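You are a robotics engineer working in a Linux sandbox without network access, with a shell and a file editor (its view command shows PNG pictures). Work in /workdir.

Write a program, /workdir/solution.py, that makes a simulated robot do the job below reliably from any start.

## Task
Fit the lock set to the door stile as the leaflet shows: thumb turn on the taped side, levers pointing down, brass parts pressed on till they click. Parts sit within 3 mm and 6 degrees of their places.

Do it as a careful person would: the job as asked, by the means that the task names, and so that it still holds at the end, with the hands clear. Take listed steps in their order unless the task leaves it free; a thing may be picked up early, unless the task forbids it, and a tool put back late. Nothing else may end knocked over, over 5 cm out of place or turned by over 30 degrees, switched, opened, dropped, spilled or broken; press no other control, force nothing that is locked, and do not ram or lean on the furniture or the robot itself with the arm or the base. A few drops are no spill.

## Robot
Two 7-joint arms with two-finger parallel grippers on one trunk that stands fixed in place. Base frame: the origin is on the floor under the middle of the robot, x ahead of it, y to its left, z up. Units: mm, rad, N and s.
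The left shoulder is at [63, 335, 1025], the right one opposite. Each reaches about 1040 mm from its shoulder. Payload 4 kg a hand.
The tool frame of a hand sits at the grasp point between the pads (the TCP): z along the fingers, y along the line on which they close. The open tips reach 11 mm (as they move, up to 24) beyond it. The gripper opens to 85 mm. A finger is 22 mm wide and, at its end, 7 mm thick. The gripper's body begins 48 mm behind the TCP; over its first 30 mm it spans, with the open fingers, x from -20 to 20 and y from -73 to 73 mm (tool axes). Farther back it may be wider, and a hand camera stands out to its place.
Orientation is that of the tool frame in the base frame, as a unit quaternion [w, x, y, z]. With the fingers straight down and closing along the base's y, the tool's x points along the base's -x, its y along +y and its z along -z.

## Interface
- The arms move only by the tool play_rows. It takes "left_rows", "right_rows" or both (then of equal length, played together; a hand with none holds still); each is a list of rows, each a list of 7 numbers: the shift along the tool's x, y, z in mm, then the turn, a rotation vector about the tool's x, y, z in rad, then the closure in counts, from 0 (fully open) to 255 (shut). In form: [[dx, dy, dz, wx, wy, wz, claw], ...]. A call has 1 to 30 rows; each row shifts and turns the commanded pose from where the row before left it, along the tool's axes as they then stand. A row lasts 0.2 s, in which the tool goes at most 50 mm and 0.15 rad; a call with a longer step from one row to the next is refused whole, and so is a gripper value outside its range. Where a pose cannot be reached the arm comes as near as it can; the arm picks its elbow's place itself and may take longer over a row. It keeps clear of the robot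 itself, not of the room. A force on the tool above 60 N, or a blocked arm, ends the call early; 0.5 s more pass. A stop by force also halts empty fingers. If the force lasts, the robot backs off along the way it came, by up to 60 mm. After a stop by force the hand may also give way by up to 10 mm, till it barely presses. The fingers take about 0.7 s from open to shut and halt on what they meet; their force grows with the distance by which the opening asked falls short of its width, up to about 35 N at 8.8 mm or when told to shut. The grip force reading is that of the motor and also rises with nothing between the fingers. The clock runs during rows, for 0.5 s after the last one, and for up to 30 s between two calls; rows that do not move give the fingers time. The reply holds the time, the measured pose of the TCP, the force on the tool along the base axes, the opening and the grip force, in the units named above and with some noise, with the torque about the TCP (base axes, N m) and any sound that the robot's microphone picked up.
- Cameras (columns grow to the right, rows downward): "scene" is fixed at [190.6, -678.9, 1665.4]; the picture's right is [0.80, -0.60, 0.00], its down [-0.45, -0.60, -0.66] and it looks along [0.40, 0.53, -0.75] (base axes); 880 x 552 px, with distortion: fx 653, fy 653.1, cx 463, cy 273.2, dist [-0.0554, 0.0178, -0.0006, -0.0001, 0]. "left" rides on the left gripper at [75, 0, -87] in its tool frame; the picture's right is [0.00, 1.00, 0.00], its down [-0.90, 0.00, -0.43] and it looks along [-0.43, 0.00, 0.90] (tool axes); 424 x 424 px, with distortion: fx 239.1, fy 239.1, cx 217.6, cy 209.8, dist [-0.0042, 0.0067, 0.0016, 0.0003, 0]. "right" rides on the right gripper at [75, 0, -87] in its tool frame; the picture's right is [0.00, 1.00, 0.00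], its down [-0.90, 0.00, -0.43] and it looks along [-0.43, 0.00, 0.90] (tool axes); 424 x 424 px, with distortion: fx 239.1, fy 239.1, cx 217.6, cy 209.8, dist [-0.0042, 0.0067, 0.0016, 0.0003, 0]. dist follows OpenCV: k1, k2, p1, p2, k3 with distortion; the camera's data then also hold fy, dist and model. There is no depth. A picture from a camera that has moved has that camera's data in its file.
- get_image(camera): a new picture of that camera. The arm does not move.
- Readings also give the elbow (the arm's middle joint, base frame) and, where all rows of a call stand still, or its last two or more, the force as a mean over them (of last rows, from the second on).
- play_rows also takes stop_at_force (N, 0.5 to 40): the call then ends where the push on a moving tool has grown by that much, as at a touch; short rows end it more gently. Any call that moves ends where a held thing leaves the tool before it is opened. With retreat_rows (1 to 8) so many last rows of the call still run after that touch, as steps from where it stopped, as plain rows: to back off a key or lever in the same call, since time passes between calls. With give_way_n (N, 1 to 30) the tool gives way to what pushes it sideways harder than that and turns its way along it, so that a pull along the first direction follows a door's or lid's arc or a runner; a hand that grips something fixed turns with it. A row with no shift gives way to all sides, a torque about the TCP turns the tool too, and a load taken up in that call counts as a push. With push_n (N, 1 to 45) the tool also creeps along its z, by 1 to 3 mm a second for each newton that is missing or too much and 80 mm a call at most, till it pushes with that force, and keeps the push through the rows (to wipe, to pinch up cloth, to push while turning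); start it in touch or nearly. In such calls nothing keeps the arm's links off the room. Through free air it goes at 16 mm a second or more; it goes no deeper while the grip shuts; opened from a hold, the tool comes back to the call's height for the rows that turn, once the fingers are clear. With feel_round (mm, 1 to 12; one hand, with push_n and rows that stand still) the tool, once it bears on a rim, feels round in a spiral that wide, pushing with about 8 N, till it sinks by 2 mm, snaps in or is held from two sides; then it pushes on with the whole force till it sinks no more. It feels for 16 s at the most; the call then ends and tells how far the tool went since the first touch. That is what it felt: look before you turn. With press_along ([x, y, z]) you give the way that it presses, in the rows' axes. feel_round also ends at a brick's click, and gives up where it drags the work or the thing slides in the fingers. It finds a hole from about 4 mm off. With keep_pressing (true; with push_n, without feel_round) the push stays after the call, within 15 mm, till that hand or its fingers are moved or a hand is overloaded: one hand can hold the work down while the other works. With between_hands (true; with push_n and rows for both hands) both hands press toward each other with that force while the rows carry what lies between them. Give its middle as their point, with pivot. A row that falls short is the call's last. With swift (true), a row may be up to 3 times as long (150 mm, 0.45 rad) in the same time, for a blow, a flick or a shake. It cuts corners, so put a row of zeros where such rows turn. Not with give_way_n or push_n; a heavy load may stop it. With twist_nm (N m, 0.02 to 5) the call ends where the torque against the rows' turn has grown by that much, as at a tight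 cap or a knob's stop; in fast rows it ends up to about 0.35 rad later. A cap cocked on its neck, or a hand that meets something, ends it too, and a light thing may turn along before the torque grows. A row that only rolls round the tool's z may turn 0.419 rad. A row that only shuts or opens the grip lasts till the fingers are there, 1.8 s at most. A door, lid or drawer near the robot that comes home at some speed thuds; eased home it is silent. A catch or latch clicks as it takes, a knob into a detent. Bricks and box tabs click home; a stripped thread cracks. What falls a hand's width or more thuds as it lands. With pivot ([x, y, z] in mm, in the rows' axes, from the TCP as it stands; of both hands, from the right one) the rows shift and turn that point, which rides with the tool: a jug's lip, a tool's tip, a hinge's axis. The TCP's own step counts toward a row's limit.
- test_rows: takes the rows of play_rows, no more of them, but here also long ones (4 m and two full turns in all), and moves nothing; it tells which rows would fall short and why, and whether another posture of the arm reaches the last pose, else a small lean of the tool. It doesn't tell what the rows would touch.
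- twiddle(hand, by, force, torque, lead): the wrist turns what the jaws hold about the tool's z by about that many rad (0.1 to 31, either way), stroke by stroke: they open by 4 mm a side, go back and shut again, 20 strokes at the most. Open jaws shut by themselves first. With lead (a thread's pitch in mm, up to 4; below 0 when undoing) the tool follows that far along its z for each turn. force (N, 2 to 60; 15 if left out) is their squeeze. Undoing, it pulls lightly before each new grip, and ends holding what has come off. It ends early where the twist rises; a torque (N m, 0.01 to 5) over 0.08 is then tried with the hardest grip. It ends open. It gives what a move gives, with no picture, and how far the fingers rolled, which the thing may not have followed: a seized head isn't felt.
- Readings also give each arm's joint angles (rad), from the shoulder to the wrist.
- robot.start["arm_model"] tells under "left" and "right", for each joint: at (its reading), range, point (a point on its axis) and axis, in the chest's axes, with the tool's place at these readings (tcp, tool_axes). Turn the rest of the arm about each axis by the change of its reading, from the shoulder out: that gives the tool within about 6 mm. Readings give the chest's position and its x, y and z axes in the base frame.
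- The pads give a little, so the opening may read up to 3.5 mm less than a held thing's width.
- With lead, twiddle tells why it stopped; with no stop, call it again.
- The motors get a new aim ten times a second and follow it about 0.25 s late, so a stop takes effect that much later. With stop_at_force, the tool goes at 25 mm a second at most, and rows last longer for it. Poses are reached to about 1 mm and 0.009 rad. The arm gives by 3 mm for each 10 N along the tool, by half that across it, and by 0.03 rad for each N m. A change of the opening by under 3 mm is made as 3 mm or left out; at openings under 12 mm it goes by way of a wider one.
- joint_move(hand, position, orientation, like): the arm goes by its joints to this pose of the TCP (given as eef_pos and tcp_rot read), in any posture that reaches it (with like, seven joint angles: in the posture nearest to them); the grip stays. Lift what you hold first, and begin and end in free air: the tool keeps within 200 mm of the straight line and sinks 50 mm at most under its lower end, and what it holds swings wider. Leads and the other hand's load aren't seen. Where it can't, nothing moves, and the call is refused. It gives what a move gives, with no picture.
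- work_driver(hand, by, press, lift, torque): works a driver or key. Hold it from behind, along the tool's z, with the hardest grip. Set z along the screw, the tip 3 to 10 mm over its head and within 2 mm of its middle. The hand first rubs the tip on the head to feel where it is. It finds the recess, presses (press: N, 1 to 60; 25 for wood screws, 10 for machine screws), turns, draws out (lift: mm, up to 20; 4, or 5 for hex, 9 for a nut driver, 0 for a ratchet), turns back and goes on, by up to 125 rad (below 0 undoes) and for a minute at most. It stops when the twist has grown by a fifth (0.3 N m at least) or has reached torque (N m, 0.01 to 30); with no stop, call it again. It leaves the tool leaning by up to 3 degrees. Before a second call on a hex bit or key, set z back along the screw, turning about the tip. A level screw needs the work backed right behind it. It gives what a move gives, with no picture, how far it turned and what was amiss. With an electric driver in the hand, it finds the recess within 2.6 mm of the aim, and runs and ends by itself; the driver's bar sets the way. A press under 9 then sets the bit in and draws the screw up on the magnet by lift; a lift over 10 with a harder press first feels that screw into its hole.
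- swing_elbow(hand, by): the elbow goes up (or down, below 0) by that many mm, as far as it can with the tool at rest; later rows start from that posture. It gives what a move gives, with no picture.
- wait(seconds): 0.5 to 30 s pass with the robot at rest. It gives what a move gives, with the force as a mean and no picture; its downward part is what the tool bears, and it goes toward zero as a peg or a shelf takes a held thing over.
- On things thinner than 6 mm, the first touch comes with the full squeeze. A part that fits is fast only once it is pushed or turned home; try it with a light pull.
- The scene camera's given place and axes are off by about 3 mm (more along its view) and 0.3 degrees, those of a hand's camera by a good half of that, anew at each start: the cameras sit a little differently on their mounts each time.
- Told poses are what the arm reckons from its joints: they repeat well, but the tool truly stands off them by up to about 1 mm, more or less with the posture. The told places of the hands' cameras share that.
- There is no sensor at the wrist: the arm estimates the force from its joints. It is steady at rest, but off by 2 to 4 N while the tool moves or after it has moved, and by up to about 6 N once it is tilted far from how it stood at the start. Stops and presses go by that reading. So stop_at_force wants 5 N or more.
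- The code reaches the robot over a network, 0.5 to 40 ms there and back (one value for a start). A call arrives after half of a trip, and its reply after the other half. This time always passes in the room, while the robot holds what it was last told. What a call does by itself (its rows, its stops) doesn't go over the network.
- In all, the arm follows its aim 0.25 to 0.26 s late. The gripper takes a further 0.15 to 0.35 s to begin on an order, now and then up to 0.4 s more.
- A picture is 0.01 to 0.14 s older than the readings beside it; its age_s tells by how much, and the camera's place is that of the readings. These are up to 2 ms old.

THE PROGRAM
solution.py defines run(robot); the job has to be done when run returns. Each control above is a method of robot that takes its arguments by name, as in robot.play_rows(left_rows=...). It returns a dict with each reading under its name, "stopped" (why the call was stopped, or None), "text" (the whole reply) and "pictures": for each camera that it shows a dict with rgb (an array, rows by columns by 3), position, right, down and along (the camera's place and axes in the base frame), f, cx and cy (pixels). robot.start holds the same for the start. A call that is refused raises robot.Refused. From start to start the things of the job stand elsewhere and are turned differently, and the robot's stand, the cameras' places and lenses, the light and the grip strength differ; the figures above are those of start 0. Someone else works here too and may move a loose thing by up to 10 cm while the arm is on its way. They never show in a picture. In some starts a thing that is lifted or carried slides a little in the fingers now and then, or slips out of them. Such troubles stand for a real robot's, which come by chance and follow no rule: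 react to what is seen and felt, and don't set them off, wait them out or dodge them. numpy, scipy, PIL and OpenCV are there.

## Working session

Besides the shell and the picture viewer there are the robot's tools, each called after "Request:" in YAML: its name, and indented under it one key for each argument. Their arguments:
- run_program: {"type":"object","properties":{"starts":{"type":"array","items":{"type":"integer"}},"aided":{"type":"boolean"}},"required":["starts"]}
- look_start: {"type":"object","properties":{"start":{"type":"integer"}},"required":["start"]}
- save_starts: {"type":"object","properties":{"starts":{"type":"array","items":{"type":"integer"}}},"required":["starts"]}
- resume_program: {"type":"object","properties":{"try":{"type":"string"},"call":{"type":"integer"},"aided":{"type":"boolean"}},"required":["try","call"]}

Start 0 reads:
time: 0.0
left_eef_pos: [347.1, 145.0, 1196.8]
left_tcp_rot: [0.0, 0.0, 1.0, 0.0]
left_ft_force: [0.0, 0.0, 0.0]
left_wrist_torque: [0.0, 0.0, 0.0]
left_gripper_width: 85.2
left_gripper_force: 0.1
left_joint angles: [0.515, 0.082, -0.061, 1.29, 0.005, 1.77, 2.567]
left_elbow: [92.1, 318.0, 1444.2]
right_eef_pos: [346.2, -147.5, 1160.4]
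right_tcp_rot: [0.0, 0.0, 1.0, 0.0]
right_ft_force: [0.0, 0.0, 0.0]
right_wrist_torque: [0.0, 0.0, 0.0]
right_gripper_width: 85.2
right_gripper_force: 0.2
right_joint angles: [0.183, 0.079, -0.419, 1.417, 0.033, 1.651, 2.541]
right_elbow: [91.0, -329.9, 1443.9]
chest position: [0.1, 0.1, 1024.7]
chest axes: [[1.0, 0.0004, 0.0], [-0.0004, 1.0, 0.0], [0.0, 0.0, 1.0]]
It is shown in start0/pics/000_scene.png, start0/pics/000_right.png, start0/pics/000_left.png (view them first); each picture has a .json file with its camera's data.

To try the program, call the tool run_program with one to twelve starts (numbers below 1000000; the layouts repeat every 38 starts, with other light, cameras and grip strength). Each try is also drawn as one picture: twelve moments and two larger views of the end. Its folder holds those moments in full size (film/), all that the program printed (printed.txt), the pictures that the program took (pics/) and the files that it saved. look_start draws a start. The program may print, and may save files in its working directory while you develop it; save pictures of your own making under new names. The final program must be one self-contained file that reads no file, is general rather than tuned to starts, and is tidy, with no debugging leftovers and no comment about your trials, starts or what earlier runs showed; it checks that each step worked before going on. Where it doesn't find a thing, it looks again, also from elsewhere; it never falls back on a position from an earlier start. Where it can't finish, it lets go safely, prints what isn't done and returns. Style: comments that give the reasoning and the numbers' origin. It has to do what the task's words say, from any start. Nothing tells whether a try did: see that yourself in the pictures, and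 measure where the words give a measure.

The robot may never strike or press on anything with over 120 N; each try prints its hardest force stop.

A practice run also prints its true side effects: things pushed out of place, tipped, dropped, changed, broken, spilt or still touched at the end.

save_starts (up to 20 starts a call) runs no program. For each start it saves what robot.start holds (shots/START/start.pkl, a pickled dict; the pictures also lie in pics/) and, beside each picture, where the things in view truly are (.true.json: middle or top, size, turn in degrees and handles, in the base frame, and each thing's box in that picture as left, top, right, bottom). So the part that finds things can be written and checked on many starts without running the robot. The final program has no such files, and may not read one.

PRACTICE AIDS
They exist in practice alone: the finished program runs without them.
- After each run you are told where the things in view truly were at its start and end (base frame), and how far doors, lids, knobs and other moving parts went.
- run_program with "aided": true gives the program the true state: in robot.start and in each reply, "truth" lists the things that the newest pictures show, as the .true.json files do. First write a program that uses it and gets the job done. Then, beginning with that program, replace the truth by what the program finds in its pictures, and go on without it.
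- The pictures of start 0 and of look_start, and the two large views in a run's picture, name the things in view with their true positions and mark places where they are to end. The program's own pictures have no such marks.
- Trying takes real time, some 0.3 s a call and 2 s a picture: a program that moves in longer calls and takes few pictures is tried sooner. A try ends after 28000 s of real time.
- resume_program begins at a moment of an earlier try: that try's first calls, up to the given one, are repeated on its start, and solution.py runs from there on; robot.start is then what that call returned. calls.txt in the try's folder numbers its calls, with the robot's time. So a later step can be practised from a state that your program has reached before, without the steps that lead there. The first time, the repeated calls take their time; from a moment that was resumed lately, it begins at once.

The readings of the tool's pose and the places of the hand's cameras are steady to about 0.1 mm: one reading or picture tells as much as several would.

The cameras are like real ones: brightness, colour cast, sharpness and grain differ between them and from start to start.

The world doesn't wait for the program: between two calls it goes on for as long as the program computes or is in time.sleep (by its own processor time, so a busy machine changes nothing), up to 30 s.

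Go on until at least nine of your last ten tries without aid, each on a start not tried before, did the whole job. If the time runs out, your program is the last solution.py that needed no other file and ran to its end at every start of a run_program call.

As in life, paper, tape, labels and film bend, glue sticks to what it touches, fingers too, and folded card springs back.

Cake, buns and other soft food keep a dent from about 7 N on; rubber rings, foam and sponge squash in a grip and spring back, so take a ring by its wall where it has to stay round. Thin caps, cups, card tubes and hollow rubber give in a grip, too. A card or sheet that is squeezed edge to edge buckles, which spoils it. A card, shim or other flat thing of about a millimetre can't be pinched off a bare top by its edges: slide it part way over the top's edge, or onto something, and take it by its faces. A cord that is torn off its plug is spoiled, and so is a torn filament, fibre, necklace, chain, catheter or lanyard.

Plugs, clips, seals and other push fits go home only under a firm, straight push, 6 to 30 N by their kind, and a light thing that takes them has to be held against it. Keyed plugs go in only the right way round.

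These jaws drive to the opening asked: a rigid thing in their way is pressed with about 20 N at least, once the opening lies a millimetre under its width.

```bash
cd /workdir; ls -laR . | head -50; for f in start0/pics/*.json; do echo $f; cat $f; echo; done; nproc; free -g; python3 -V
```

```text
.:
total 16
drwxr-xr-x  4 agent agent 4096 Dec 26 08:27 .
drwxr-xr-x 22 root  root  4096 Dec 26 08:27 ..
drwxr-xr-x  2 agent agent 4096 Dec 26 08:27 pics
drwxr-xr-x  3 agent agent 4096 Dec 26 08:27 start0

./pics:
total 8
drwxr-xr-x 2 agent agent 4096 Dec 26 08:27 .
drwxr-xr-x 4 agent agent 4096 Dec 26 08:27 ..

./start0:
total 12
drwxr-xr-x 3 agent agent 4096 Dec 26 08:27 .
drwxr-xr-x 4 agent agent 4096 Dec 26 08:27 ..
drwxr-xr-x 2 agent agent 4096 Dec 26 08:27 pics

./start0/pics:
total 1216
drwxr-xr-x 2 agent agent   4096 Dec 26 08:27 .
drwxr-xr-x 3 agent agent   4096 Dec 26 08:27 ..
-rw-r--r-- 1 agent agent    272 Jan  1  1970 000_left.json
-rw-r--r-- 1 agent agent 269437 Jan  1  1970 000_left.png
-rw-r--r-- 1 agent agent    266 Jan  1  1970 000_right.json
-rw-r--r-- 1 agent agent 272474 Jan  1  1970 000_right.png
-rw-r--r-- 1 agent agent    275 Jan  1  1970 000_scene.json
-rw-r--r-- 1 agent agent 678658 Jan  1  1970 000_scene.png
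start0/pics/000_left.json
{"position": [272.2, 145.9, 1284.1], "right": [-0.0005, 1.0, -0.001], "down": [0.9039, 0.0009, 0.4279], "along": [0.4279, -0.0007, -0.9039], "f": 239.1, "cx": 217.6, "cy": 209.8, "fy": 239.1, "dist": [-0.0042, 0.0067, 0.0016, 0.0003, 0], "model": "radial", "age_s": 0.041}
start0/pics/000_right.json
{"position": [271.4, -148.0, 1248.0], "right": [0.0, 1.0, -0.001], "down": [0.9033, 0.0004, 0.429], "along": [0.429, -0.001, -0.9033], "f": 239.1, "cx": 217.6, "cy": 209.8, "fy": 239.1, "dist": [-0.0042, 0.0067, 0.0016, 0.0003, 0], "model": "radial", "age_s": 0.047}
start0/pics/000_scene.json
{"position": [190.6, -678.9, 1665.4], "right": [0.8003, -0.5996, 0.0], "down": [-0.4497, -0.6002, -0.6615], "along": [0.3966, 0.5294, -0.75], "f": 653.0, "cx": 463.0, "cy": 273.2, "fy": 653.1, "dist": [-0.0554, 0.0178, -0.0006, -0.0001, 0], "model": "radial", "age_s": 0.078}
2
               total        used        free      shared  buff/cache   available
Mem:               3           0           3           0           0           3
Swap:              0           0           0
Python 3.13.15
```

View /workdir/start0/pics/000_scene.png

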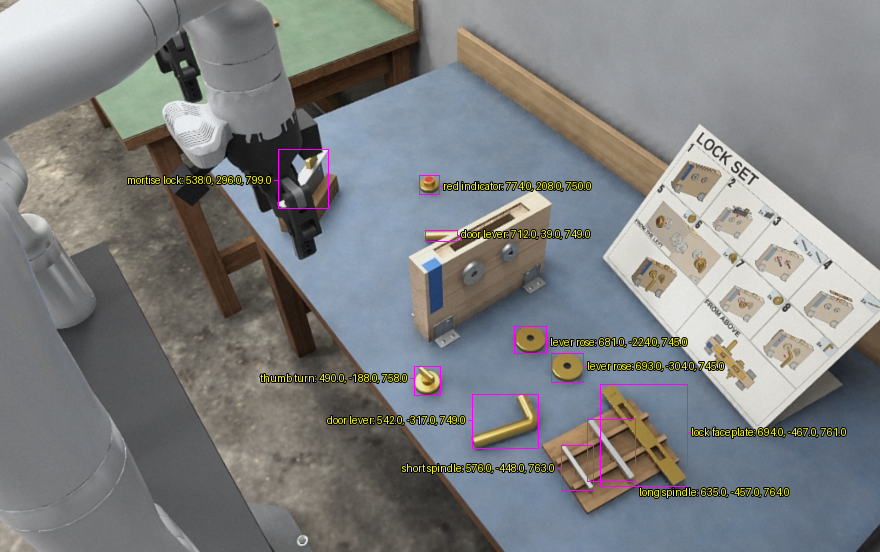

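View /workdir/start0/pics/000_right.png

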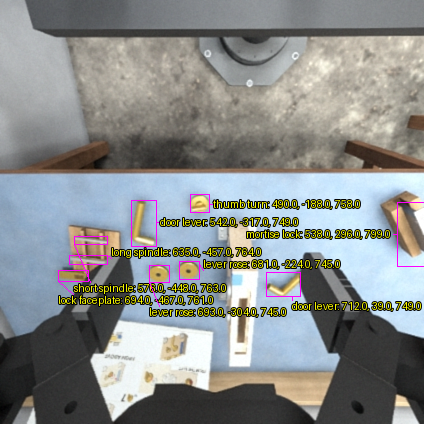

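View /workdir/start0/pics/000_left.png

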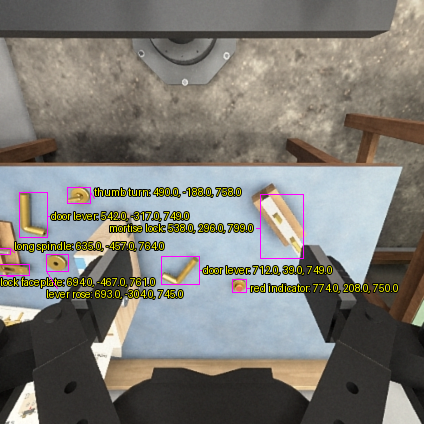

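Request:
save_starts:
  starts: [0,1,2,3,4,5,6,7,8,9,10,11,12,13,14,15,16,17,18,19]

```text
shots/0: start.pkl, pics/000_scene.true.json, pics/000_right.true.json, pics/000_left.true.json
shots/1: start.pkl, pics/000_scene.true.json, pics/000_right.true.json, pics/000_left.true.json
shots/2: start.pkl, pics/000_scene.true.json, pics/000_right.true.json, pics/000_left.true.json
shots/3: start.pkl, pics/000_scene.true.json, pics/000_right.true.json, pics/000_left.true.json
shots/4: start.pkl, pics/000_scene.true.json, pics/000_right.true.json, pics/000_left.true.json
shots/5: start.pkl, pics/000_scene.true.json, pics/000_right.true.json, pics/000_left.true.json
shots/6: start.pkl, pics/000_scene.true.json, pics/000_right.true.json, pics/000_left.true.json
shots/7: start.pkl, pics/000_scene.true.json, pics/000_right.true.json, pics/000_left.true.json
shots/8: start.pkl, pics/000_scene.true.json, pics/000_right.true.json, pics/000_left.true.json
shots/9: start.pkl, pics/000_scene.true.json, pics/000_right.true.json, pics/000_left.true.json
shots/10: start.pkl, pics/000_scene.true.json, pics/000_right.true.json, pics/000_left.true.json
shots/11: start.pkl, pics/000_scene.true.json, pics/000_right.true.json, pics/000_left.true.json
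shots/12: start.pkl, pics/000_scene.true.json, pics/000_right.true.json, pics/000_left.true.json
shots/13: start.pkl, pics/000_scene.true.json, pics/000_right.true.json, pics/000_left.true.json
shots/14: start.pkl, pics/000_scene.true.json, pics/000_right.true.json, pics/000_left.true.json
shots/15: start.pkl, pics/000_scene.true.json, pics/000_right.true.json, pics/000_left.true.json
shots/16: start.pkl, pics/000_scene.true.json, pics/000_right.true.json, pics/000_left.true.json
shots/17: start.pkl, pics/000_scene.true.json, pics/000_right.true.json, pics/000_left.true.json
shots/18: start.pkl, pics/000_scene.true.json, pics/000_right.true.json, pics/000_left.true.json
shots/19: start.pkl, pics/000_scene.true.json, pics/000_right.true.json, pics/000_left.true.json
```

Request:
look_start:
  start: 1

```text
time: 0.0
left_eef_pos: [443.7, 314.1, 1098.3]
left_tcp_rot: [0.001, -0.001, 1.0, -0.001]
left_ft_force: [0.0, 0.0, 0.0]
left_wrist_torque: [0.0, 0.0, 0.0]
left_gripper_width: 85.0
left_gripper_force: 0.0
left_joint angles: [2.178, -0.592, 1.478, 1.531, 0.59, 1.653, 2.477]
left_elbow: [199.9, 511.9, 1377.1]
right_eef_pos: [363.5, -99.1, 1153.6]
right_tcp_rot: [0.001, 0.001, 1.0, 0.0]
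right_ft_force: [0.0, 0.0, 0.0]
right_wrist_torque: [0.0, 0.0, 0.0]
right_gripper_width: 85.0
right_gripper_force: 0.1
right_joint angles: [0.579, 0.164, -0.084, 1.335, 0.014, 1.642, 2.478]
right_elbow: [119.9, -297.0, 1440.1]
chest position: [0.1, -0.0, 1024.5]
chest axes: [[1.0, 0.0, 0.0], [0.0, 1.0, 0.0], [0.0, 0.0, 1.0]]
pictures: runs/002_start1/pics/000_scene.png, runs/002_start1/pics/000_right.png, runs/002_start1/pics/000_left.png
```

```bash
cd /workdir; ls -R shots/0 runs; cat shots/0/pics/000_scene.true.json; echo; python3 -c "
import pickle
d=pickle.load(open('shots/0/start.pkl','rb'))
for k,v in d.items():
    if k=='pictures':
        for c,p in v.items(): print(c,{a:(b.shape if hasattr(b,'shape') and a=='rgb' else b) for a,b in p.items()})
    else: print(k,v)
"; pip list 2>/dev/null
```

```text
runs:
002_start1

runs/002_start1:
pics

runs/002_start1/pics:
000_left.json
000_left.png
000_right.json
000_right.png
000_scene.json
000_scene.png

shots/0:
pics
start.pkl

shots/0/pics:
000_left.json
000_left.png
000_left.true.json
000_right.json
000_right.png
000_right.true.json
000_scene.json
000_scene.png
000_scene.true.json
{"time_s": 0.0, "things": [{"name": "mortise lock", "centre": [538.0, 296.0, 799.0], "size": [24.0, 180.0, 102.0], "yaw": -54.0, "tilt": 0, "foot_top_z": [748.0, 850.0], "box": [278, 149, 328, 208]}, {"name": "long spindle", "centre": [635.0, -457.0, 764.0], "size": [108.0, 8.0, 8.0], "yaw": -99.0, "tilt": 0, "foot_top_z": [760.0, 768.0], "box": [587, 419, 635, 481]}, {"name": "short spindle", "centre": [576.0, -448.0, 763.0], "size": [76.0, 6.0, 6.0], "yaw": -99.0, "tilt": 0, "foot_top_z": [760.0, 766.0], "box": [561, 445, 593, 490]}, {"name": "lock faceplate", "centre": [694.0, -467.0, 761.0], "size": [24.0, 180.0, 3.0], "yaw": -9.0, "tilt":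 0, "foot_top_z": [760.0, 763.0], "box": [600, 384, 687, 486]}, {"name": "lever rose", "centre": [681.0, -224.0, 745.0], "size": [50.0, 50.0, 10.0], "yaw": -168.0, "tilt": 0, "foot_top_z": [740.0, 750.0], "box": [514, 326, 546, 353]}, {"name": "lever rose", "centre": [693.0, -304.0, 745.0], "size": [50.0, 50.0, 10.0], "yaw": -77.0, "tilt": 0, "foot_top_z": [740.0, 750.0], "box": [551, 353, 583, 382]}, {"name": "red indicator", "centre": [774.0, 208.0, 750.0], "size": [40.0, 40.0, 21.0], "yaw": -22.0, "tilt": 0, "foot_top_z": [740.0, 761.0], "box": [419, 175, 439, 194]}, {"name": "thumb turn", "centre": [490.0, -188.0, 758.0], "size": [40.0, 40.0, 37.0], "yaw": 99.0, "tilt": 0, "foot_top_z": [740.0, 777.0], "box": [414, 366, 440, 395]}, {"name": "door lever", "centre": [712.0, 39.0, 749.0], "size": [110.0, 19.0, 58.0], "yaw": 145.0, "tilt": 90, "foot_top_z": [740.0, 759.0], "box": [425, 230, 457, 241]}, {"name": "door lever", "centre": [542.0, -317.0, 749.0], "size": [110.0, 19.0, 58.0], "yaw": 162.0, "tilt": 90, "foot_top_z": [740.0, 759.0], "box": [472, 394, 538, 448]}]}
stopped None
text time: 0.0
left_eef_pos: [347.1, 145.0, 1196.8]
left_tcp_rot: [0.0, 0.0, 1.0, 0.0]
left_ft_force: [0.0, 0.0, 0.0]
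left_wrist_torque: [0.0, 0.0, 0.0]
left_gripper_width: 85.2
left_gripper_force: 0.1
left_joint angles: [0.515, 0.082, -0.061, 1.29, 0.005, 1.77, 2.567]
left_elbow: [92.1, 318.0, 1444.2]
right_eef_pos: [346.2, -147.5, 1160.4]
right_tcp_rot: [0.0, 0.0, 1.0, 0.0]
right_ft_force: [0.0, 0.0, 0.0]
right_wrist_torque: [0.0, 0.0, 0.0]
right_gripper_width: 85.2
right_gripper_force: 0.2
right_joint angles: [0.183, 0.079, -0.419, 1.417, 0.033, 1.651, 2.541]
right_elbow: [91.0, -329.9, 1443.9]
chest position: [0.1, 0.1, 1024.7]
chest axes: [[1.0, 0.0004, 0.0], [-0.0004, 1.0, 0.0], [0.0, 0.0, 1.0]]
time 0.0
left_eef_pos [347.1, 145.0, 1196.8]
left_tcp_rot [0.0, 0.0, 1.0, 0.0]
left_ft_force [0.0, 0.0, 0.0]
left_wrist_torque [0.0, 0.0, 0.0]
left_gripper_width 85.2
left_gripper_force 0.1
left_joint angles [0.515, 0.082, -0.061, 1.29, 0.005, 1.77, 2.567]
left_elbow [92.1, 318.0, 1444.2]
right_eef_pos [346.2, -147.5, 1160.4]
right_tcp_rot [0.0, 0.0, 1.0, 0.0]
right_ft_force [0.0, 0.0, 0.0]
right_wrist_torque [0.0, 0.0, 0.0]
right_gripper_width 85.2
right_gripper_force 0.2
right_joint angles [0.183, 0.079, -0.419, 1.417, 0.033, 1.651, 2.541]
right_elbow [91.0, -329.9, 1443.9]
chest position [0.1, 0.1, 1024.7]
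chest axes [[1.0, 0.0004, 0.0], [-0.0004, 1.0, 0.0], [0.0, 0.0, 1.0]]
scene {'position': array([ 190.6, -678.9, 1665.4]), 'right': array([ 0.8003, -0.5996,  0.    ]), 'down': array([-0.4497, -0.6002, -0.6615]), 'along': array([ 0.3966,  0.5294, -0.75  ]), 'f': 653.0, 'cx': 463.0, 'cy': 273.2, 'fy': 653.1, 'dist': array([-0.0554,  0.0178, -0.0006, -0.0001,  0.    ]), 'model': 'radial', 'age_s': 0.078, 'rgb': (552, 880, 3)}
right {'position': array([ 271.4, -148. , 1248. ]), 'right': array([ 0.   ,  1.   , -0.001]), 'down': array([9.033e-01, 4.000e-04, 4.290e-01]), 'along': array([ 0.429 , -0.001 , -0.9033]), 'f': 239.1, 'cx': 217.6, 'cy': 209.8, 'fy': 239.1, 'dist': array([-0.0042,  0.0067,  0.0016,  0.0003,  0.    ]), 'model': 'radial', 'age_s': 0.047, 'rgb': (424, 424, 3)}
left {'position': array([ 272.2,  145.9, 1284.1]), 'right': array([-5.e-04,  1.e+00, -1.e-03]), 'down': array([9.039e-01, 9.000e-04, 4.279e-01]), 'along': array([ 4.279e-01, -7.000e-04, -9.039e-01]), 'f': 239.1, 'cx': 217.6, 'cy': 209.8, 'fy': 239.1, 'dist': array([-0.0042,  0.0067,  0.0016,  0.0003,  0.    ]), 'model': 'radial', 'age_s': 0.041, 'rgb': (424, 424, 3)}
arm_model {'left': {'at': [0.51452, 0.08168, -0.06126, 1.2905, 0.00506, 1.77011, 2.56651], 'range': [[-3.05433, 3.05433], [-2.19911, 2.19911], [-3.05433, 3.05433], [0.03491, 2.53073], [-3.05433, 3.05433], [-2.04204, 2.04204], [-3.05433, 3.05433]], 'point': [[60.0, 330.0, -128.4], [62.6, 334.7, 0.0], [80.7, 331.8, 209.7], [92.2, 318.0, 419.4], [260.2, 201.6, 460.6], [347.3, 145.0, 481.5], [347.1, 144.9, 314.1]], 'axis': [[0.0, 0.0, -1.0], [0.4921, 0.8705, 0.0], [0.071, -0.0401, 0.9967], [0.5443, 0.8389, -0.005], [0.8229, -0.5328, 0.1975], [0.5435, 0.8394, 0.0], [-0.0004, 0.0003, -1.0]], 'slides': [False, False, False, False, False, False,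 False], 'tcp': [347.1, 145.0, 172.0], 'tool_axes': [[-1.0, -0.0005, 0.0004], [-0.0005, 1.0, 0.0003], [-0.0004, 0.0003, -1.0]]}, 'right': {'at': [0.18396, 0.07924, -0.41958, 1.41773, 0.03246, 1.65091, 2.54102], 'range': [[-3.05433, 3.05433], [-2.19911, 2.19911], [-3.05433, 3.05433], [0.03491, 2.53073], [-3.05433, 3.05433], [-2.04204, 2.04204], [-3.05433, 3.05433]], 'point': [[60.0, -330.0, -128.4], [61.0, -335.3, 0.0], [78.5, -338.5, 209.7], [91.3, -330.2, 419.6], [259.1, -207.7, 436.7], [346.2, -147.9, 445.2], [346.2, -147.7, 277.8]], 'axis': [[0.0, 0.0, 1.0], [-0.183, 0.9831, 0.0], [-0.0777, -0.0145, -0.9969], [-0.5664, 0.8235, 0.0322], [-0.8227, -0.5627, -0.0807], [-0.5645, 0.8254, -0.0001], [-0.0006, -0.0003, 1.0]], 'slides': [False, False, False, False, False, False, False], 'tcp': [346.3, -147.7, 135.7], 'tool_axes': [[-1.0, 0.0007, -0.0006], [0.0007, 1.0, 0.0003], [0.0006, 0.0003, -1.0]]}}
```

View /workdir/runs/002_start1/pics/000_scene.png

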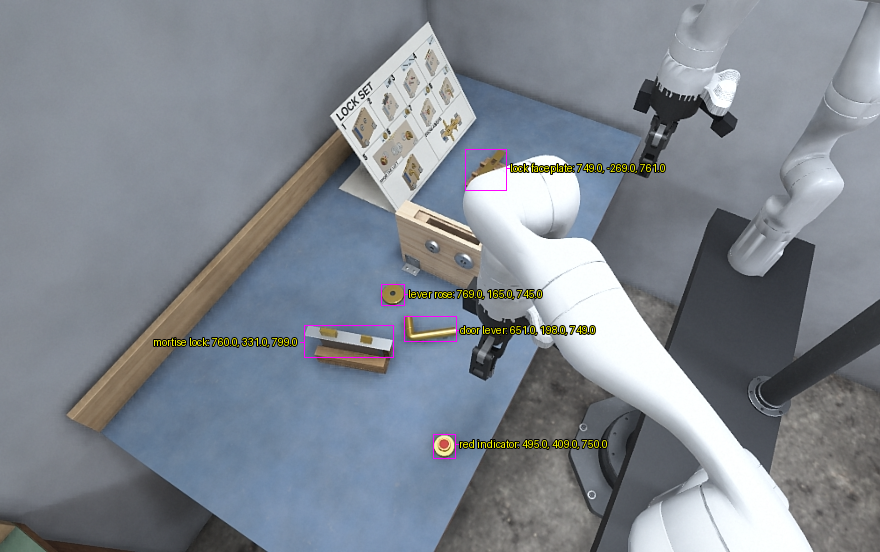

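Request:
save_starts:
  starts: [20,21,22,23,24,25,26,27,28,29,30,31,32,33,34,35,36,37]

```text
shots/20: start.pkl, pics/000_scene.true.json, pics/000_right.true.json, pics/000_left.true.json
shots/21: start.pkl, pics/000_scene.true.json, pics/000_right.true.json, pics/000_left.true.json
shots/22: start.pkl, pics/000_scene.true.json, pics/000_right.true.json, pics/000_left.true.json
shots/23: start.pkl, pics/000_scene.true.json, pics/000_right.true.json, pics/000_left.true.json
shots/24: start.pkl, pics/000_scene.true.json, pics/000_right.true.json, pics/000_left.true.json
shots/25: start.pkl, pics/000_scene.true.json, pics/000_right.true.json, pics/000_left.true.json
shots/26: start.pkl, pics/000_scene.true.json, pics/000_right.true.json, pics/000_left.true.json
shots/27: start.pkl, pics/000_scene.true.json, pics/000_right.true.json, pics/000_left.true.json
shots/28: start.pkl, pics/000_scene.true.json, pics/000_right.true.json, pics/000_left.true.json
shots/29: start.pkl, pics/000_scene.true.json, pics/000_right.true.json, pics/000_left.true.json
shots/30: start.pkl, pics/000_scene.true.json, pics/000_right.true.json, pics/000_left.true.json
shots/31: start.pkl, pics/000_scene.true.json, pics/000_right.true.json, pics/000_left.true.json
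shots/32: start.pkl, pics/000_scene.true.json, pics/000_right.true.json, pics/000_left.true.json
shots/33: start.pkl, pics/000_scene.true.json, pics/000_right.true.json, pics/000_left.true.json
shots/34: start.pkl, pics/000_scene.true.json, pics/000_right.true.json, pics/000_left.true.json
shots/35: start.pkl, pics/000_scene.true.json, pics/000_right.true.json, pics/000_left.true.json
shots/36: start.pkl, pics/000_scene.true.json, pics/000_right.true.json, pics/000_left.true.json
shots/37: start.pkl, pics/000_scene.true.json, pics/000_right.true.json, pics/000_left.true.json
```

```bash
cd /workdir; mkdir -p w; cat > w/mont.py <<'E'
import sys
from PIL import Image, ImageDraw
def mont(files,out,cols,scale=1.0,labels=None):
    ims=[Image.open(f).convert('RGB') if isinstance(f,str) else Image.fromarray(f) for f in files]
    w=max(i.width for i in ims);h=max(i.height for i in ims)
    w2,h2=int(w*scale),int(h*scale)
    rows=(len(ims)+cols-1)//cols
    M=Image.new('RGB',(w2*cols,h2*rows))
    for k,i in enumerate(ims):
        j=i.resize((int(i.width*scale),int(i.height*scale)),Image.LANCZOS)
        if labels: ImageDraw.Draw(j).text((3,3),str(labels[k]),fill=(255,0,0))
        M.paste(j,((k%cols)*w2,(k//cols)*h2))
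    M.save(out)
if __name__=='__main__':
    mont(sys.argv[4:],sys.argv[1],int(sys.argv[2]),float(sys.argv[3]),[s[-22:] for s in sys.argv[4:]])
E
python3 w/mont.py w/m.png 3 0.7 shots/{2,3,4,5,6,7,8,9,10,11,12,13}/pics/000_scene.png
python3 -c "
from PIL import Image
i=Image.open('shots/0/pics/000_scene.png').crop((590,110,880,440)).resize((1160,1320),Image.LANCZOS); i.save('w/l.png')"
```

```text
(no output)
```

View /workdir/w/m.png

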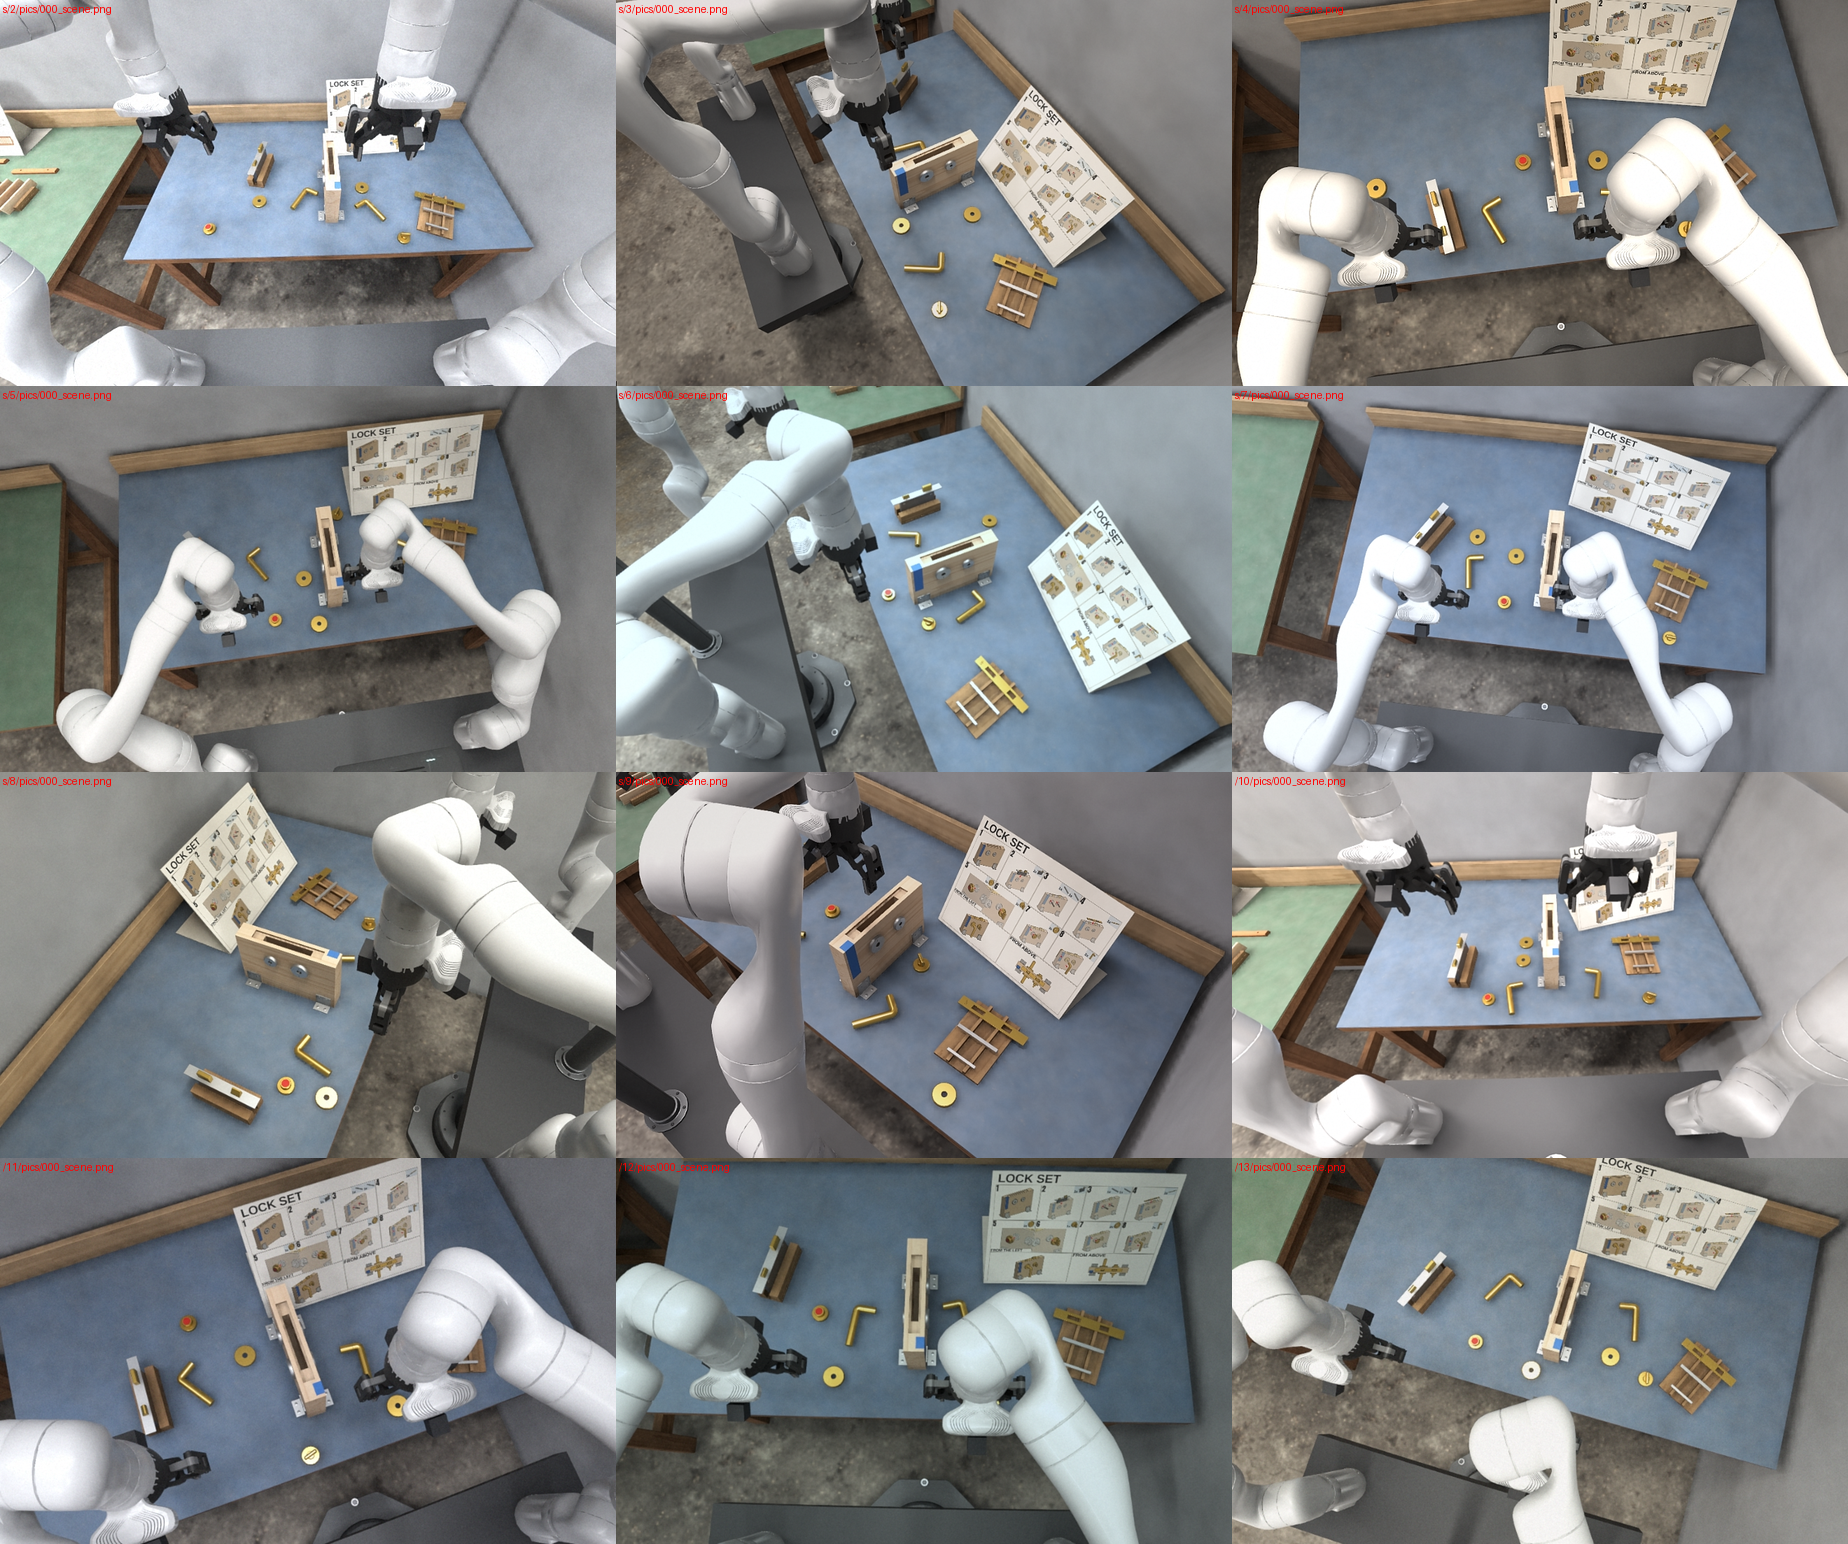

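View /workdir/w/l.png

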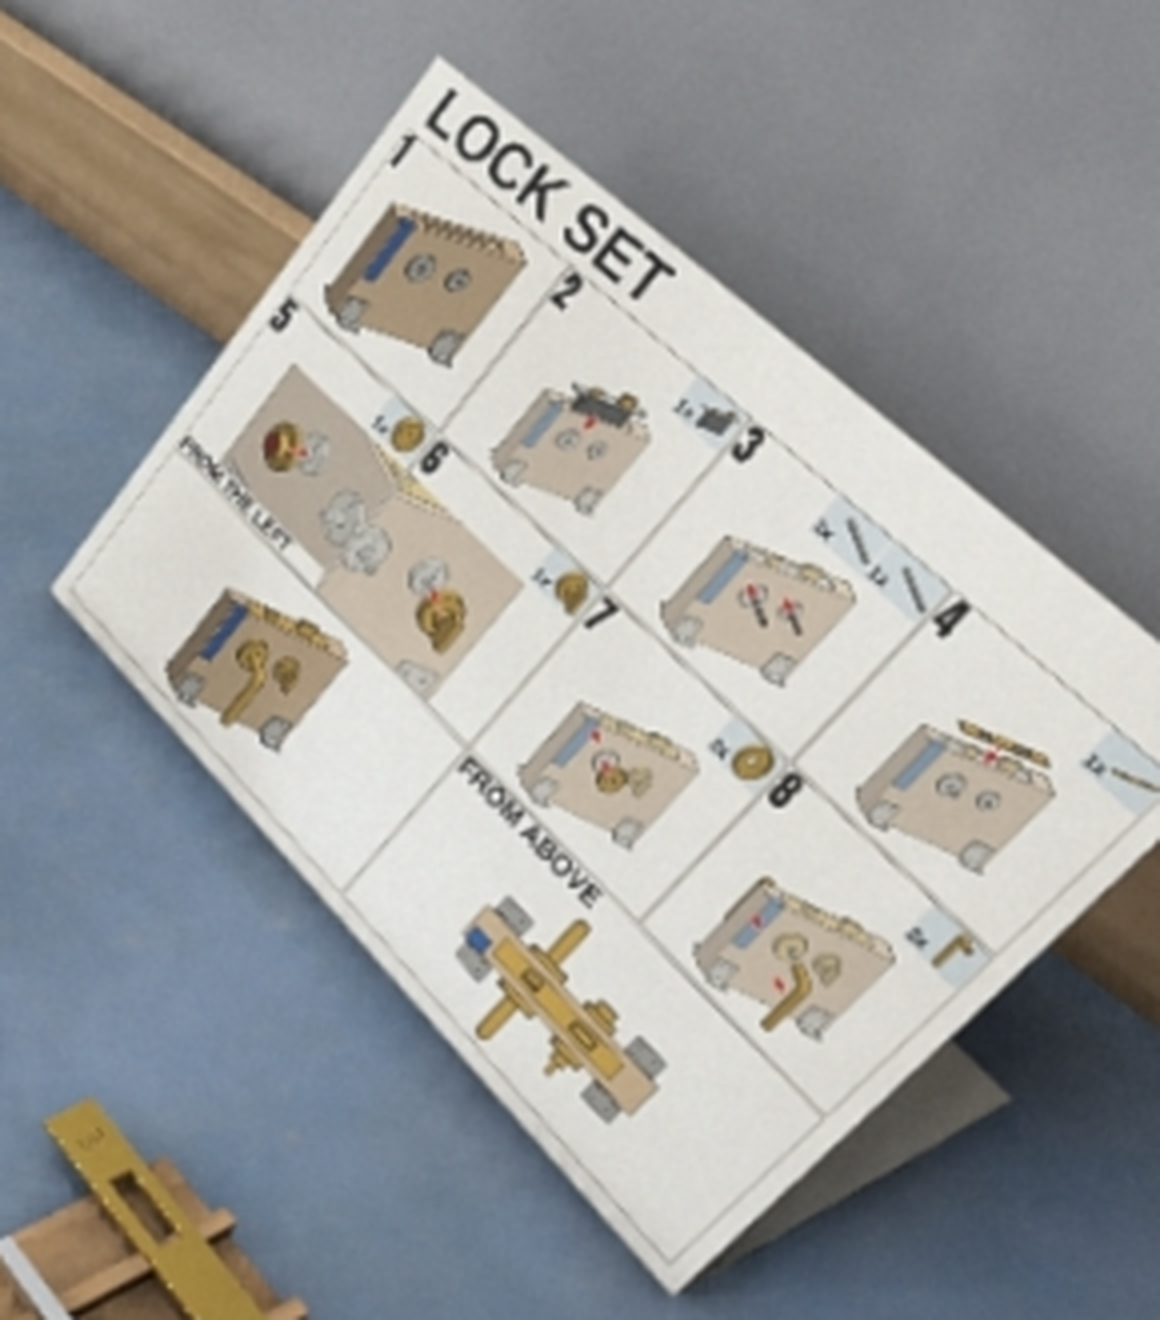

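```bash
cd /workdir; cat > w/truth.py <<'E'
import json,glob,pickle
def truth(s):
    T={}
    for c in('scene','left','right'):
        for t in json.load(open(f'/workdir/shots/{s}/pics/000_{c}.true.json'))['things']:
            T[(t['name'],tuple(t['centre']))]=t
    return list(T.values())
if __name__=='__main__':
    ab={'mortise lock':'LK','long spindle':'LS','short spindle':'SS','lock faceplate':'FP','lever rose':'RO','red indicator':'IN','thumb turn':'TT','door lever':'LV'}
    for s in range(38):
        T=truth(s)
        T.sort(key=lambda t:(list(ab).index(t['name']) if t['name'] in ab else 99,t['centre'][1]))
        print(s,' '.join(f"{ab.get(t['name'],t['name'])}({t['centre'][0]:.0f},{t['centre'][1]:.0f}"+(f",{t['yaw']:.0f})" if t['name'] not in('lever rose','red indicator') else ')') for t in T if t['name'] not in('short spindle',)), set(t['foot_top_z'][0] for t in T if t['name']=='lever rose'), set(t['tilt'] for t in T))
E
python3 w/truth.py; python3 -c "
import pickle
for s in range(0,38,2):
    d=pickle.load(open(f'shots/{s}/start.pkl','rb'))
    p=d['pictures']
    print(s,d['chest position'],d['chest axes'][0],d['left_eef_pos'],d['right_eef_pos'],p['scene']['position'],p['scene']['f'],p['scene']['rgb'].shape,p['left']['f'],p['left']['rgb'].shape,p['right']['f'])
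"
```

```text
0 LK(538,296,-54) LS(635,-457,-99) FP(694,-467,-9) RO(693,-304) RO(681,-224) IN(774,208) TT(490,-188,99) LV(542,-317,162) LV(712,39,145) {740.0} {0, 90}
1 LK(760,331,-72) LS(690,-265,-94) FP(749,-269,-4) RO(641,-59) RO(769,165) IN(495,409) TT(545,-201,6) LV(534,-115,-173) LV(651,198,-143) {740.0} {0, 90}
2 LK(733,217,-101) LS(504,-424,-112) FP(559,-446,-22) RO(640,-174) RO(586,210) IN(474,366) TT(420,-286,-97) LV(526,-187,-147) LV(586,44,150) {740.0} {0, 90}
3 LK(607,121,-53) LS(553,-702,-53) FP(601,-666,37) RO(570,-443) RO(367,-375) IN(531,-228) TT(347,-645,-118) LV(374,-511,149) LV(513,-137,170) lock holder(607,121,-53) {740.0} {0, 90}
4 LK(504,247,-79) LS(559,-449,-57) FP(610,-416,33) RO(618,-146) RO(615,421) IN(637,44) TT(412,-336,-20) LV(484,-160,171) LV(494,118,-155) lock holder(504,247,-79) {740.0} {0, 90}
5 LK(694,383,-57) LS(647,-396,-109) FP(703,-415,-19) RO(441,56) RO(595,84) IN(473,189) TT(806,-55,-34) LV(630,-229,148) LV(664,214,-147) {740.0} {0, 90}
6 LK(690,222,-87) LS(598,-458,-75) FP(655,-442,15) RO(798,-1) RO(899,77) IN(480,-60) TT(553,-199,-45) LV(681,-195,-167) LV(602,121,154) {740.0} {0, 90}
7 LK(694,394,-120) LS(591,-377,-109) FP(648,-396,-19) RO(654,120) RO(704,252) IN(501,136) TT(446,-377,83) LV(608,-184,160) LV(589,243,-171) {740.0} {0, 90}
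8 LK(676,389,-93) LS(709,-290,-107) FP(767,-308,-17) RO(471,-97) RO(468,302) IN(566,311) TT(547,-228,13) LV(587,-53,-158) LV(530,216,166) {740.0} {0, 90}
9 LK(600,284,-91) LS(472,-418,-90) FP(532,-419,0) RO(330,-435) RO(655,16) IN(548,122) TT(559,-186,-123) LV(385,-185,147) LV(389,120,-151) {740.0} {0, 90}
10 LK(528,301,-93) LS(569,-318,-89) FP(629,-316,1) RO(639,90) RO(557,98) IN(405,204) TT(395,-316,-112) LV(457,-136,168) LV(408,116,-169) lock holder(528,301,-93) {740.0} {0, 90}
11 LK(597,402,-90) LS(494,-334,-108) FP(551,-352,-18) RO(395,-134) RO(632,165) IN(759,272) TT(356,94,106) LV(519,-79,174) LV(602,287,-145) {740.0} {0, 90}
12 LK(737,359,-105) LS(552,-403,-109) FP(609,-422,-19) RO(420,-176) RO(467,202) IN(629,248) TT(437,-78,144) LV(614,-99,-166) LV(596,143,171) {740.0} {0, 90}
13 LK(647,294,-112) LS(601,-495,-116) FP(654,-521,-26) RO(596,-256) RO(499,-54) IN(532,119) TT(563,-366,-167) LV(707,-280,-169) LV(698,86,152) {740.0} {0, 90}
14 LK(678,357,-60) LS(548,-460,-82) FP(607,-451,8) RO(476,-158) RO(656,180) IN(487,305) TT(429,-272,110) LV(620,-163,-171) LV(586,39,-144) {740.0} {0, 90}
15 LK(561,516,-92) LS(576,-239,-74) FP(634,-222,16) RO(387,230) RO(620,240) IN(601,378) TT(615,-19,77) LV(512,-71,165) LV(492,284,176) lock holder(561,516,-92) {740.0} {0, 90}
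16 LK(648,383,-63) LS(564,-348,-102) FP(623,-360,-12) RO(383,-19) RO(481,413) IN(708,188) TT(410,122,1) LV(493,-142,161) LV(516,155,145) {740.0} {0, 90}
17 LK(653,258,-105) LS(441,-503,-55) FP(490,-469,35) RO(645,-337) RO(717,11) IN(591,90) TT(548,-259,-125) LV(393,-320,169) LV(365,54,148) lock holder(653,258,-105) {740.0} {0, 90}
18 LK(684,236,-94) LS(549,-441,-110) FP(606,-461,-20) RO(630,-16) RO(381,27) IN(528,42) TT(576,-198,-107) LV(597,-302,175) LV(512,151,171) parts rest(554,-443,-110) {740.0} {0, 90}
19 LK(454,435,-63) LS(390,-321,-81) FP(450,-312,9) RO(550,111) RO(413,188) IN(359,37) TT(440,-152,169) LV(567,-81,178) LV(532,192,-177) lock holder(454,435,-63) {740.0} {0, 90}
20 LK(516,281,-68) LS(539,-383,-90) FP(599,-383,0) RO(616,-148) RO(603,33) IN(691,46) TT(495,-505,144) LV(479,-221,-145) LV(437,100,150) lock holder(516,281,-68) {740.0} {0, 90}
21 LK(491,349,-61) LS(563,-410,-125) FP(612,-445,-35) RO(513,-152) RO(387,-55) IN(610,9) TT(384,-161,-22) LV(508,-254,-179) LV(412,85,-172) lock holder(491,349,-61) {740.0} {0, 90}
22 LK(654,283,-108) LS(549,-403,-96) FP(609,-410,-6) RO(814,-188) RO(695,-151) IN(664,41) TT(492,-44,153) LV(522,-203,-148) LV(516,148,173) {740.0} {0, 90}
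23 LK(682,206,-111) LS(575,-468,-85) FP(635,-463,5) RO(391,-155) RO(571,-9) IN(466,337) TT(625,-201,43) LV(448,-334,-173) LV(418,117,-162) {740.0} {0, 90}
24 LK(737,208,-129) LS(649,-436,-79) FP(708,-424,11) RO(760,-214) RO(583,71) IN(560,324) TT(472,-446,81) LV(491,-270,179) LV(576,207,163) {740.0} {0, 90}
25 LK(556,271,-109) LS(483,-435,-74) FP(541,-418,16) RO(604,-198) RO(362,257) IN(651,129) TT(510,-135,-104) LV(378,-241,159) LV(477,71,-175) lock holder(556,271,-109) {740.0} {0, 90}
26 LK(513,274,-70) LS(529,-392,-121) FP(581,-423,-31) RO(651,-223) RO(446,-69) IN(403,59) TT(660,-140,132) LV(470,-219,-177) LV(557,69,157) {740.0} {0, 90}
27 LK(554,425,-88) LS(605,-405,-95) FP(665,-410,-5) RO(393,-262) RO(351,154) IN(411,259) TT(547,-152,-20) LV(578,-255,-179) LV(459,150,-168) {740.0} {0, 90}
28 LK(501,251,-83) LS(492,-480,-108) FP(549,-499,-18) RO(681,-244) RO(490,121) IN(453,-73) TT(453,-285,160) LV(564,-254,-169) LV(644,7,145) lock holder(501,251,-83) {740.0} {0, 90}
29 LK(669,472,-120) LS(495,-341,-76) FP(553,-326,14) RO(598,-50) RO(693,155) IN(610,325) TT(526,-31,-115) LV(418,-98,148) LV(481,192,-158) {740.0} {0, 90}
30 LK(589,365,-128) LS(429,-418,-100) FP(488,-429,-10) RO(382,-120) RO(601,187) IN(451,118) TT(538,-102,-10) LV(572,-177,173) LV(612,77,-172) lock holder(589,365,-128) {740.0} {0, 90}
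31 LK(542,406,-82) LS(554,-298,-70) FP(610,-277,20) RO(601,-51) RO(450,260) IN(766,315) TT(401,19,-27) LV(533,-136,178) LV(610,221,-148) {740.0} {0, 90}
32 LK(683,410,-69) LS(614,-368,-111) FP(670,-389,-21) RO(796,188) RO(459,324) IN(572,155) TT(758,-90,-12) LV(610,-85,157) LV(583,255,-179) lock holder(683,410,-69) {740.0} {0, 90}
33 LK(678,201,-68) LS(528,-430,-99) FP(588,-439,-9) RO(630,-272) RO(523,276) IN(631,-11) TT(430,-132,80) LV(527,-257,174) LV(505,136,177) lock holder(678,201,-68) {740.0} {0, 90}
34 LK(640,434,-79) LS(609,-389,-99) FP(668,-399,-9) RO(401,-118) RO(701,249) IN(647,117) TT(385,-200,57) LV(540,-161,-178) LV(520,261,148) {740.0} {0, 90}
35 LK(482,303,-117) LS(669,-465,-110) FP(725,-485,-20) RO(508,-417) RO(820,-7) IN(583,3) TT(597,-177,-153) LV(573,-298,-170) LV(589,139,154) lock holder(482,303,-117) {740.0} {0, 90}
36 LK(592,442,-79) LS(665,-258,-58) FP(716,-227,32) RO(433,103) RO(598,179) IN(818,299) TT(437,-28,167) LV(546,-57,-149) LV(467,304,-165) {740.0} {0, 90}
37 LK(715,244,-74) LS(632,-486,-124) FP(682,-520,-34) RO(470,-337) RO(566,-197) IN(538,256) TT(425,-522,-31) LV(641,-305,145) LV(500,126,165) {740.0} {0, 90}
0 [0.1, 0.1, 1024.7] [1.0, 0.0004, 0.0] [347.1, 145.0, 1196.8] [346.2, -147.5, 1160.4] [ 190.6 -678.9 1665.4] 653.0 (552, 880, 3) 239.1 (424, 424, 3) 239.1
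2 [-0.2, -0.1, 1024.8] [1.0, 0.0, 0.0] [461.8, 284.9, 1112.0] [354.8, -123.6, 1189.5] [  19.8   -2.6 1500.2] 368.1 (552, 880, 3) 239.1 (424, 424, 3) 239.1
4 [0.1, -0.0, 1024.8] [1.0, 0.0004, 0.0] [387.0, 248.2, 1119.8] [360.9, -106.0, 1172.1] [ 233.9   10.2 1925.5] 695.5 (552, 880, 3) 239.1 (424, 424, 3) 239.1
6 [0.0, 0.1, 1024.9] [1.0, 0.0, 0.0] [356.0, 121.9, 1175.8] [398.6, -229.8, 1135.5] [ 389.2 -657.3 1747.2] 546.9 (552, 880, 3) 239.1 (424, 424, 3) 239.1
8 [-0.0, -0.1, 1024.8] [1.0, 0.0004, 0.0] [384.8, 251.8, 1143.7] [368.4, -74.5, 1152.5] [ 349.7  605.1 1722.7] 619.7 (552, 880, 3) 239.1 (424, 424, 3) 239.1
10 [0.3, 0.1, 1025.0] [1.0, 0.0, 0.0] [394.3, 236.2, 1150.1] [365.4, -89.1, 1177.9] [  16.    -2.4 1495.3] 373.2 (552, 880, 3) 239.1 (424, 424, 3) 239.1
12 [0.2, -0.0, 1024.7] [1.0, 0.0, 0.0] [401.4, 226.2, 1129.8] [360.6, -106.8, 1161.9] [ 232.8  -58.1 1921.8] 703.1 (552, 880, 3) 239.1 (424, 424, 3) 239.1
14 [0.0, -0.1, 1024.9] [1.0, 0.0, 0.0] [411.3, 205.6, 1111.5] [363.7, -95.3, 1143.1] [  67.2   71.  2241. ] 723.0 (552, 880, 3) 239.1 (424, 424, 3) 239.1
16 [0.0, 0.0, 1025.0] [1.0, 0.0004, 0.0] [431.9, 330.6, 1151.8] [375.2, -29.8, 1111.5] [  42.9   63.2 2217.5] 723.0 (552, 880, 3) 239.1 (424, 424, 3) 239.1
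18 [-0.0, -0.1, 1024.7] [1.0, 0.0004, 0.0] [351.1, 135.3, 1169.2] [401.2, -224.6, 1099.2] [ 183.   -80.  2250.2] 723.0 (552, 880, 3) 239.1 (424, 424, 3) 239.1
20 [0.2, -0.1, 1024.9] [1.0, 0.0004, 0.0] [420.9, 184.6, 1151.1] [425.2, -174.9, 1148.7] [ 315.4  -90.1 1884.7] 723.0 (552, 880, 3) 239.1 (424, 424, 3) 239.1
22 [0.1, 0.1, 1024.9] [1.0, 0.0004, 0.0] [431.1, 159.9, 1135.0] [397.2, -232.0, 1172.4] [ 254.9  -18.4 1843.4] 693.0 (552, 880, 3) 239.1 (424, 424, 3) 239.1
24 [0.1, -0.0, 1024.9] [1.0, 0.0, 0.0] [401.8, 223.4, 1112.4] [442.0, -128.0, 1121.7] [ 138.5   22.8 2205.9] 723.0 (552, 880, 3) 239.1 (424, 424, 3) 239.1
26 [0.1, -0.0, 1024.8] [1.0, 0.0, 0.0] [339.0, 163.4, 1201.8] [353.3, -129.5, 1182.0] [ 346.4 -108.5 1940.7] 604.2 (552, 880, 3) 239.1 (424, 424, 3) 239.1
28 [-0.2, 0.0, 1024.9] [1.0, 0.0004, 0.0] [436.9, 143.4, 1122.0] [414.4, -199.4, 1140.3] [  46.5  -61.5 2221.2] 723.0 (552, 880, 3) 239.1 (424, 424, 3) 239.1
30 [-0.1, 0.1, 1025.0] [1.0, 0.0004, 0.0] [414.9, 199.2, 1130.8] [426.4, -172.3, 1149.1] [  68.8 -574.1 1786.1] 502.7 (552, 880, 3) 239.1 (424, 424, 3) 239.1
32 [-0.1, -0.1, 1024.7] [1.0, 0.0, 0.0] [417.0, 349.1, 1110.5] [370.1, -65.1, 1135.6] [ 180.7   75.9 2283.8] 723.0 (552, 880, 3) 239.1 (424, 424, 3) 239.1
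34 [0.2, 0.1, 1024.8] [1.0, 0.0, 0.0] [384.0, 253.4, 1177.2] [371.5, -54.8, 1155.6] [ 295.    85.1 1941.7] 723.0 (552, 880, 3) 239.1 (424, 424, 3) 239.1
36 [0.1, -0.0, 1025.1] [1.0, 0.0004, 0.0] [386.9, 249.2, 1152.5] [452.3, -83.7, 1102.7] [ -12.6  165.9 2217.4] 723.0 (552, 880, 3) 239.1 (424, 424, 3) 239.1
```

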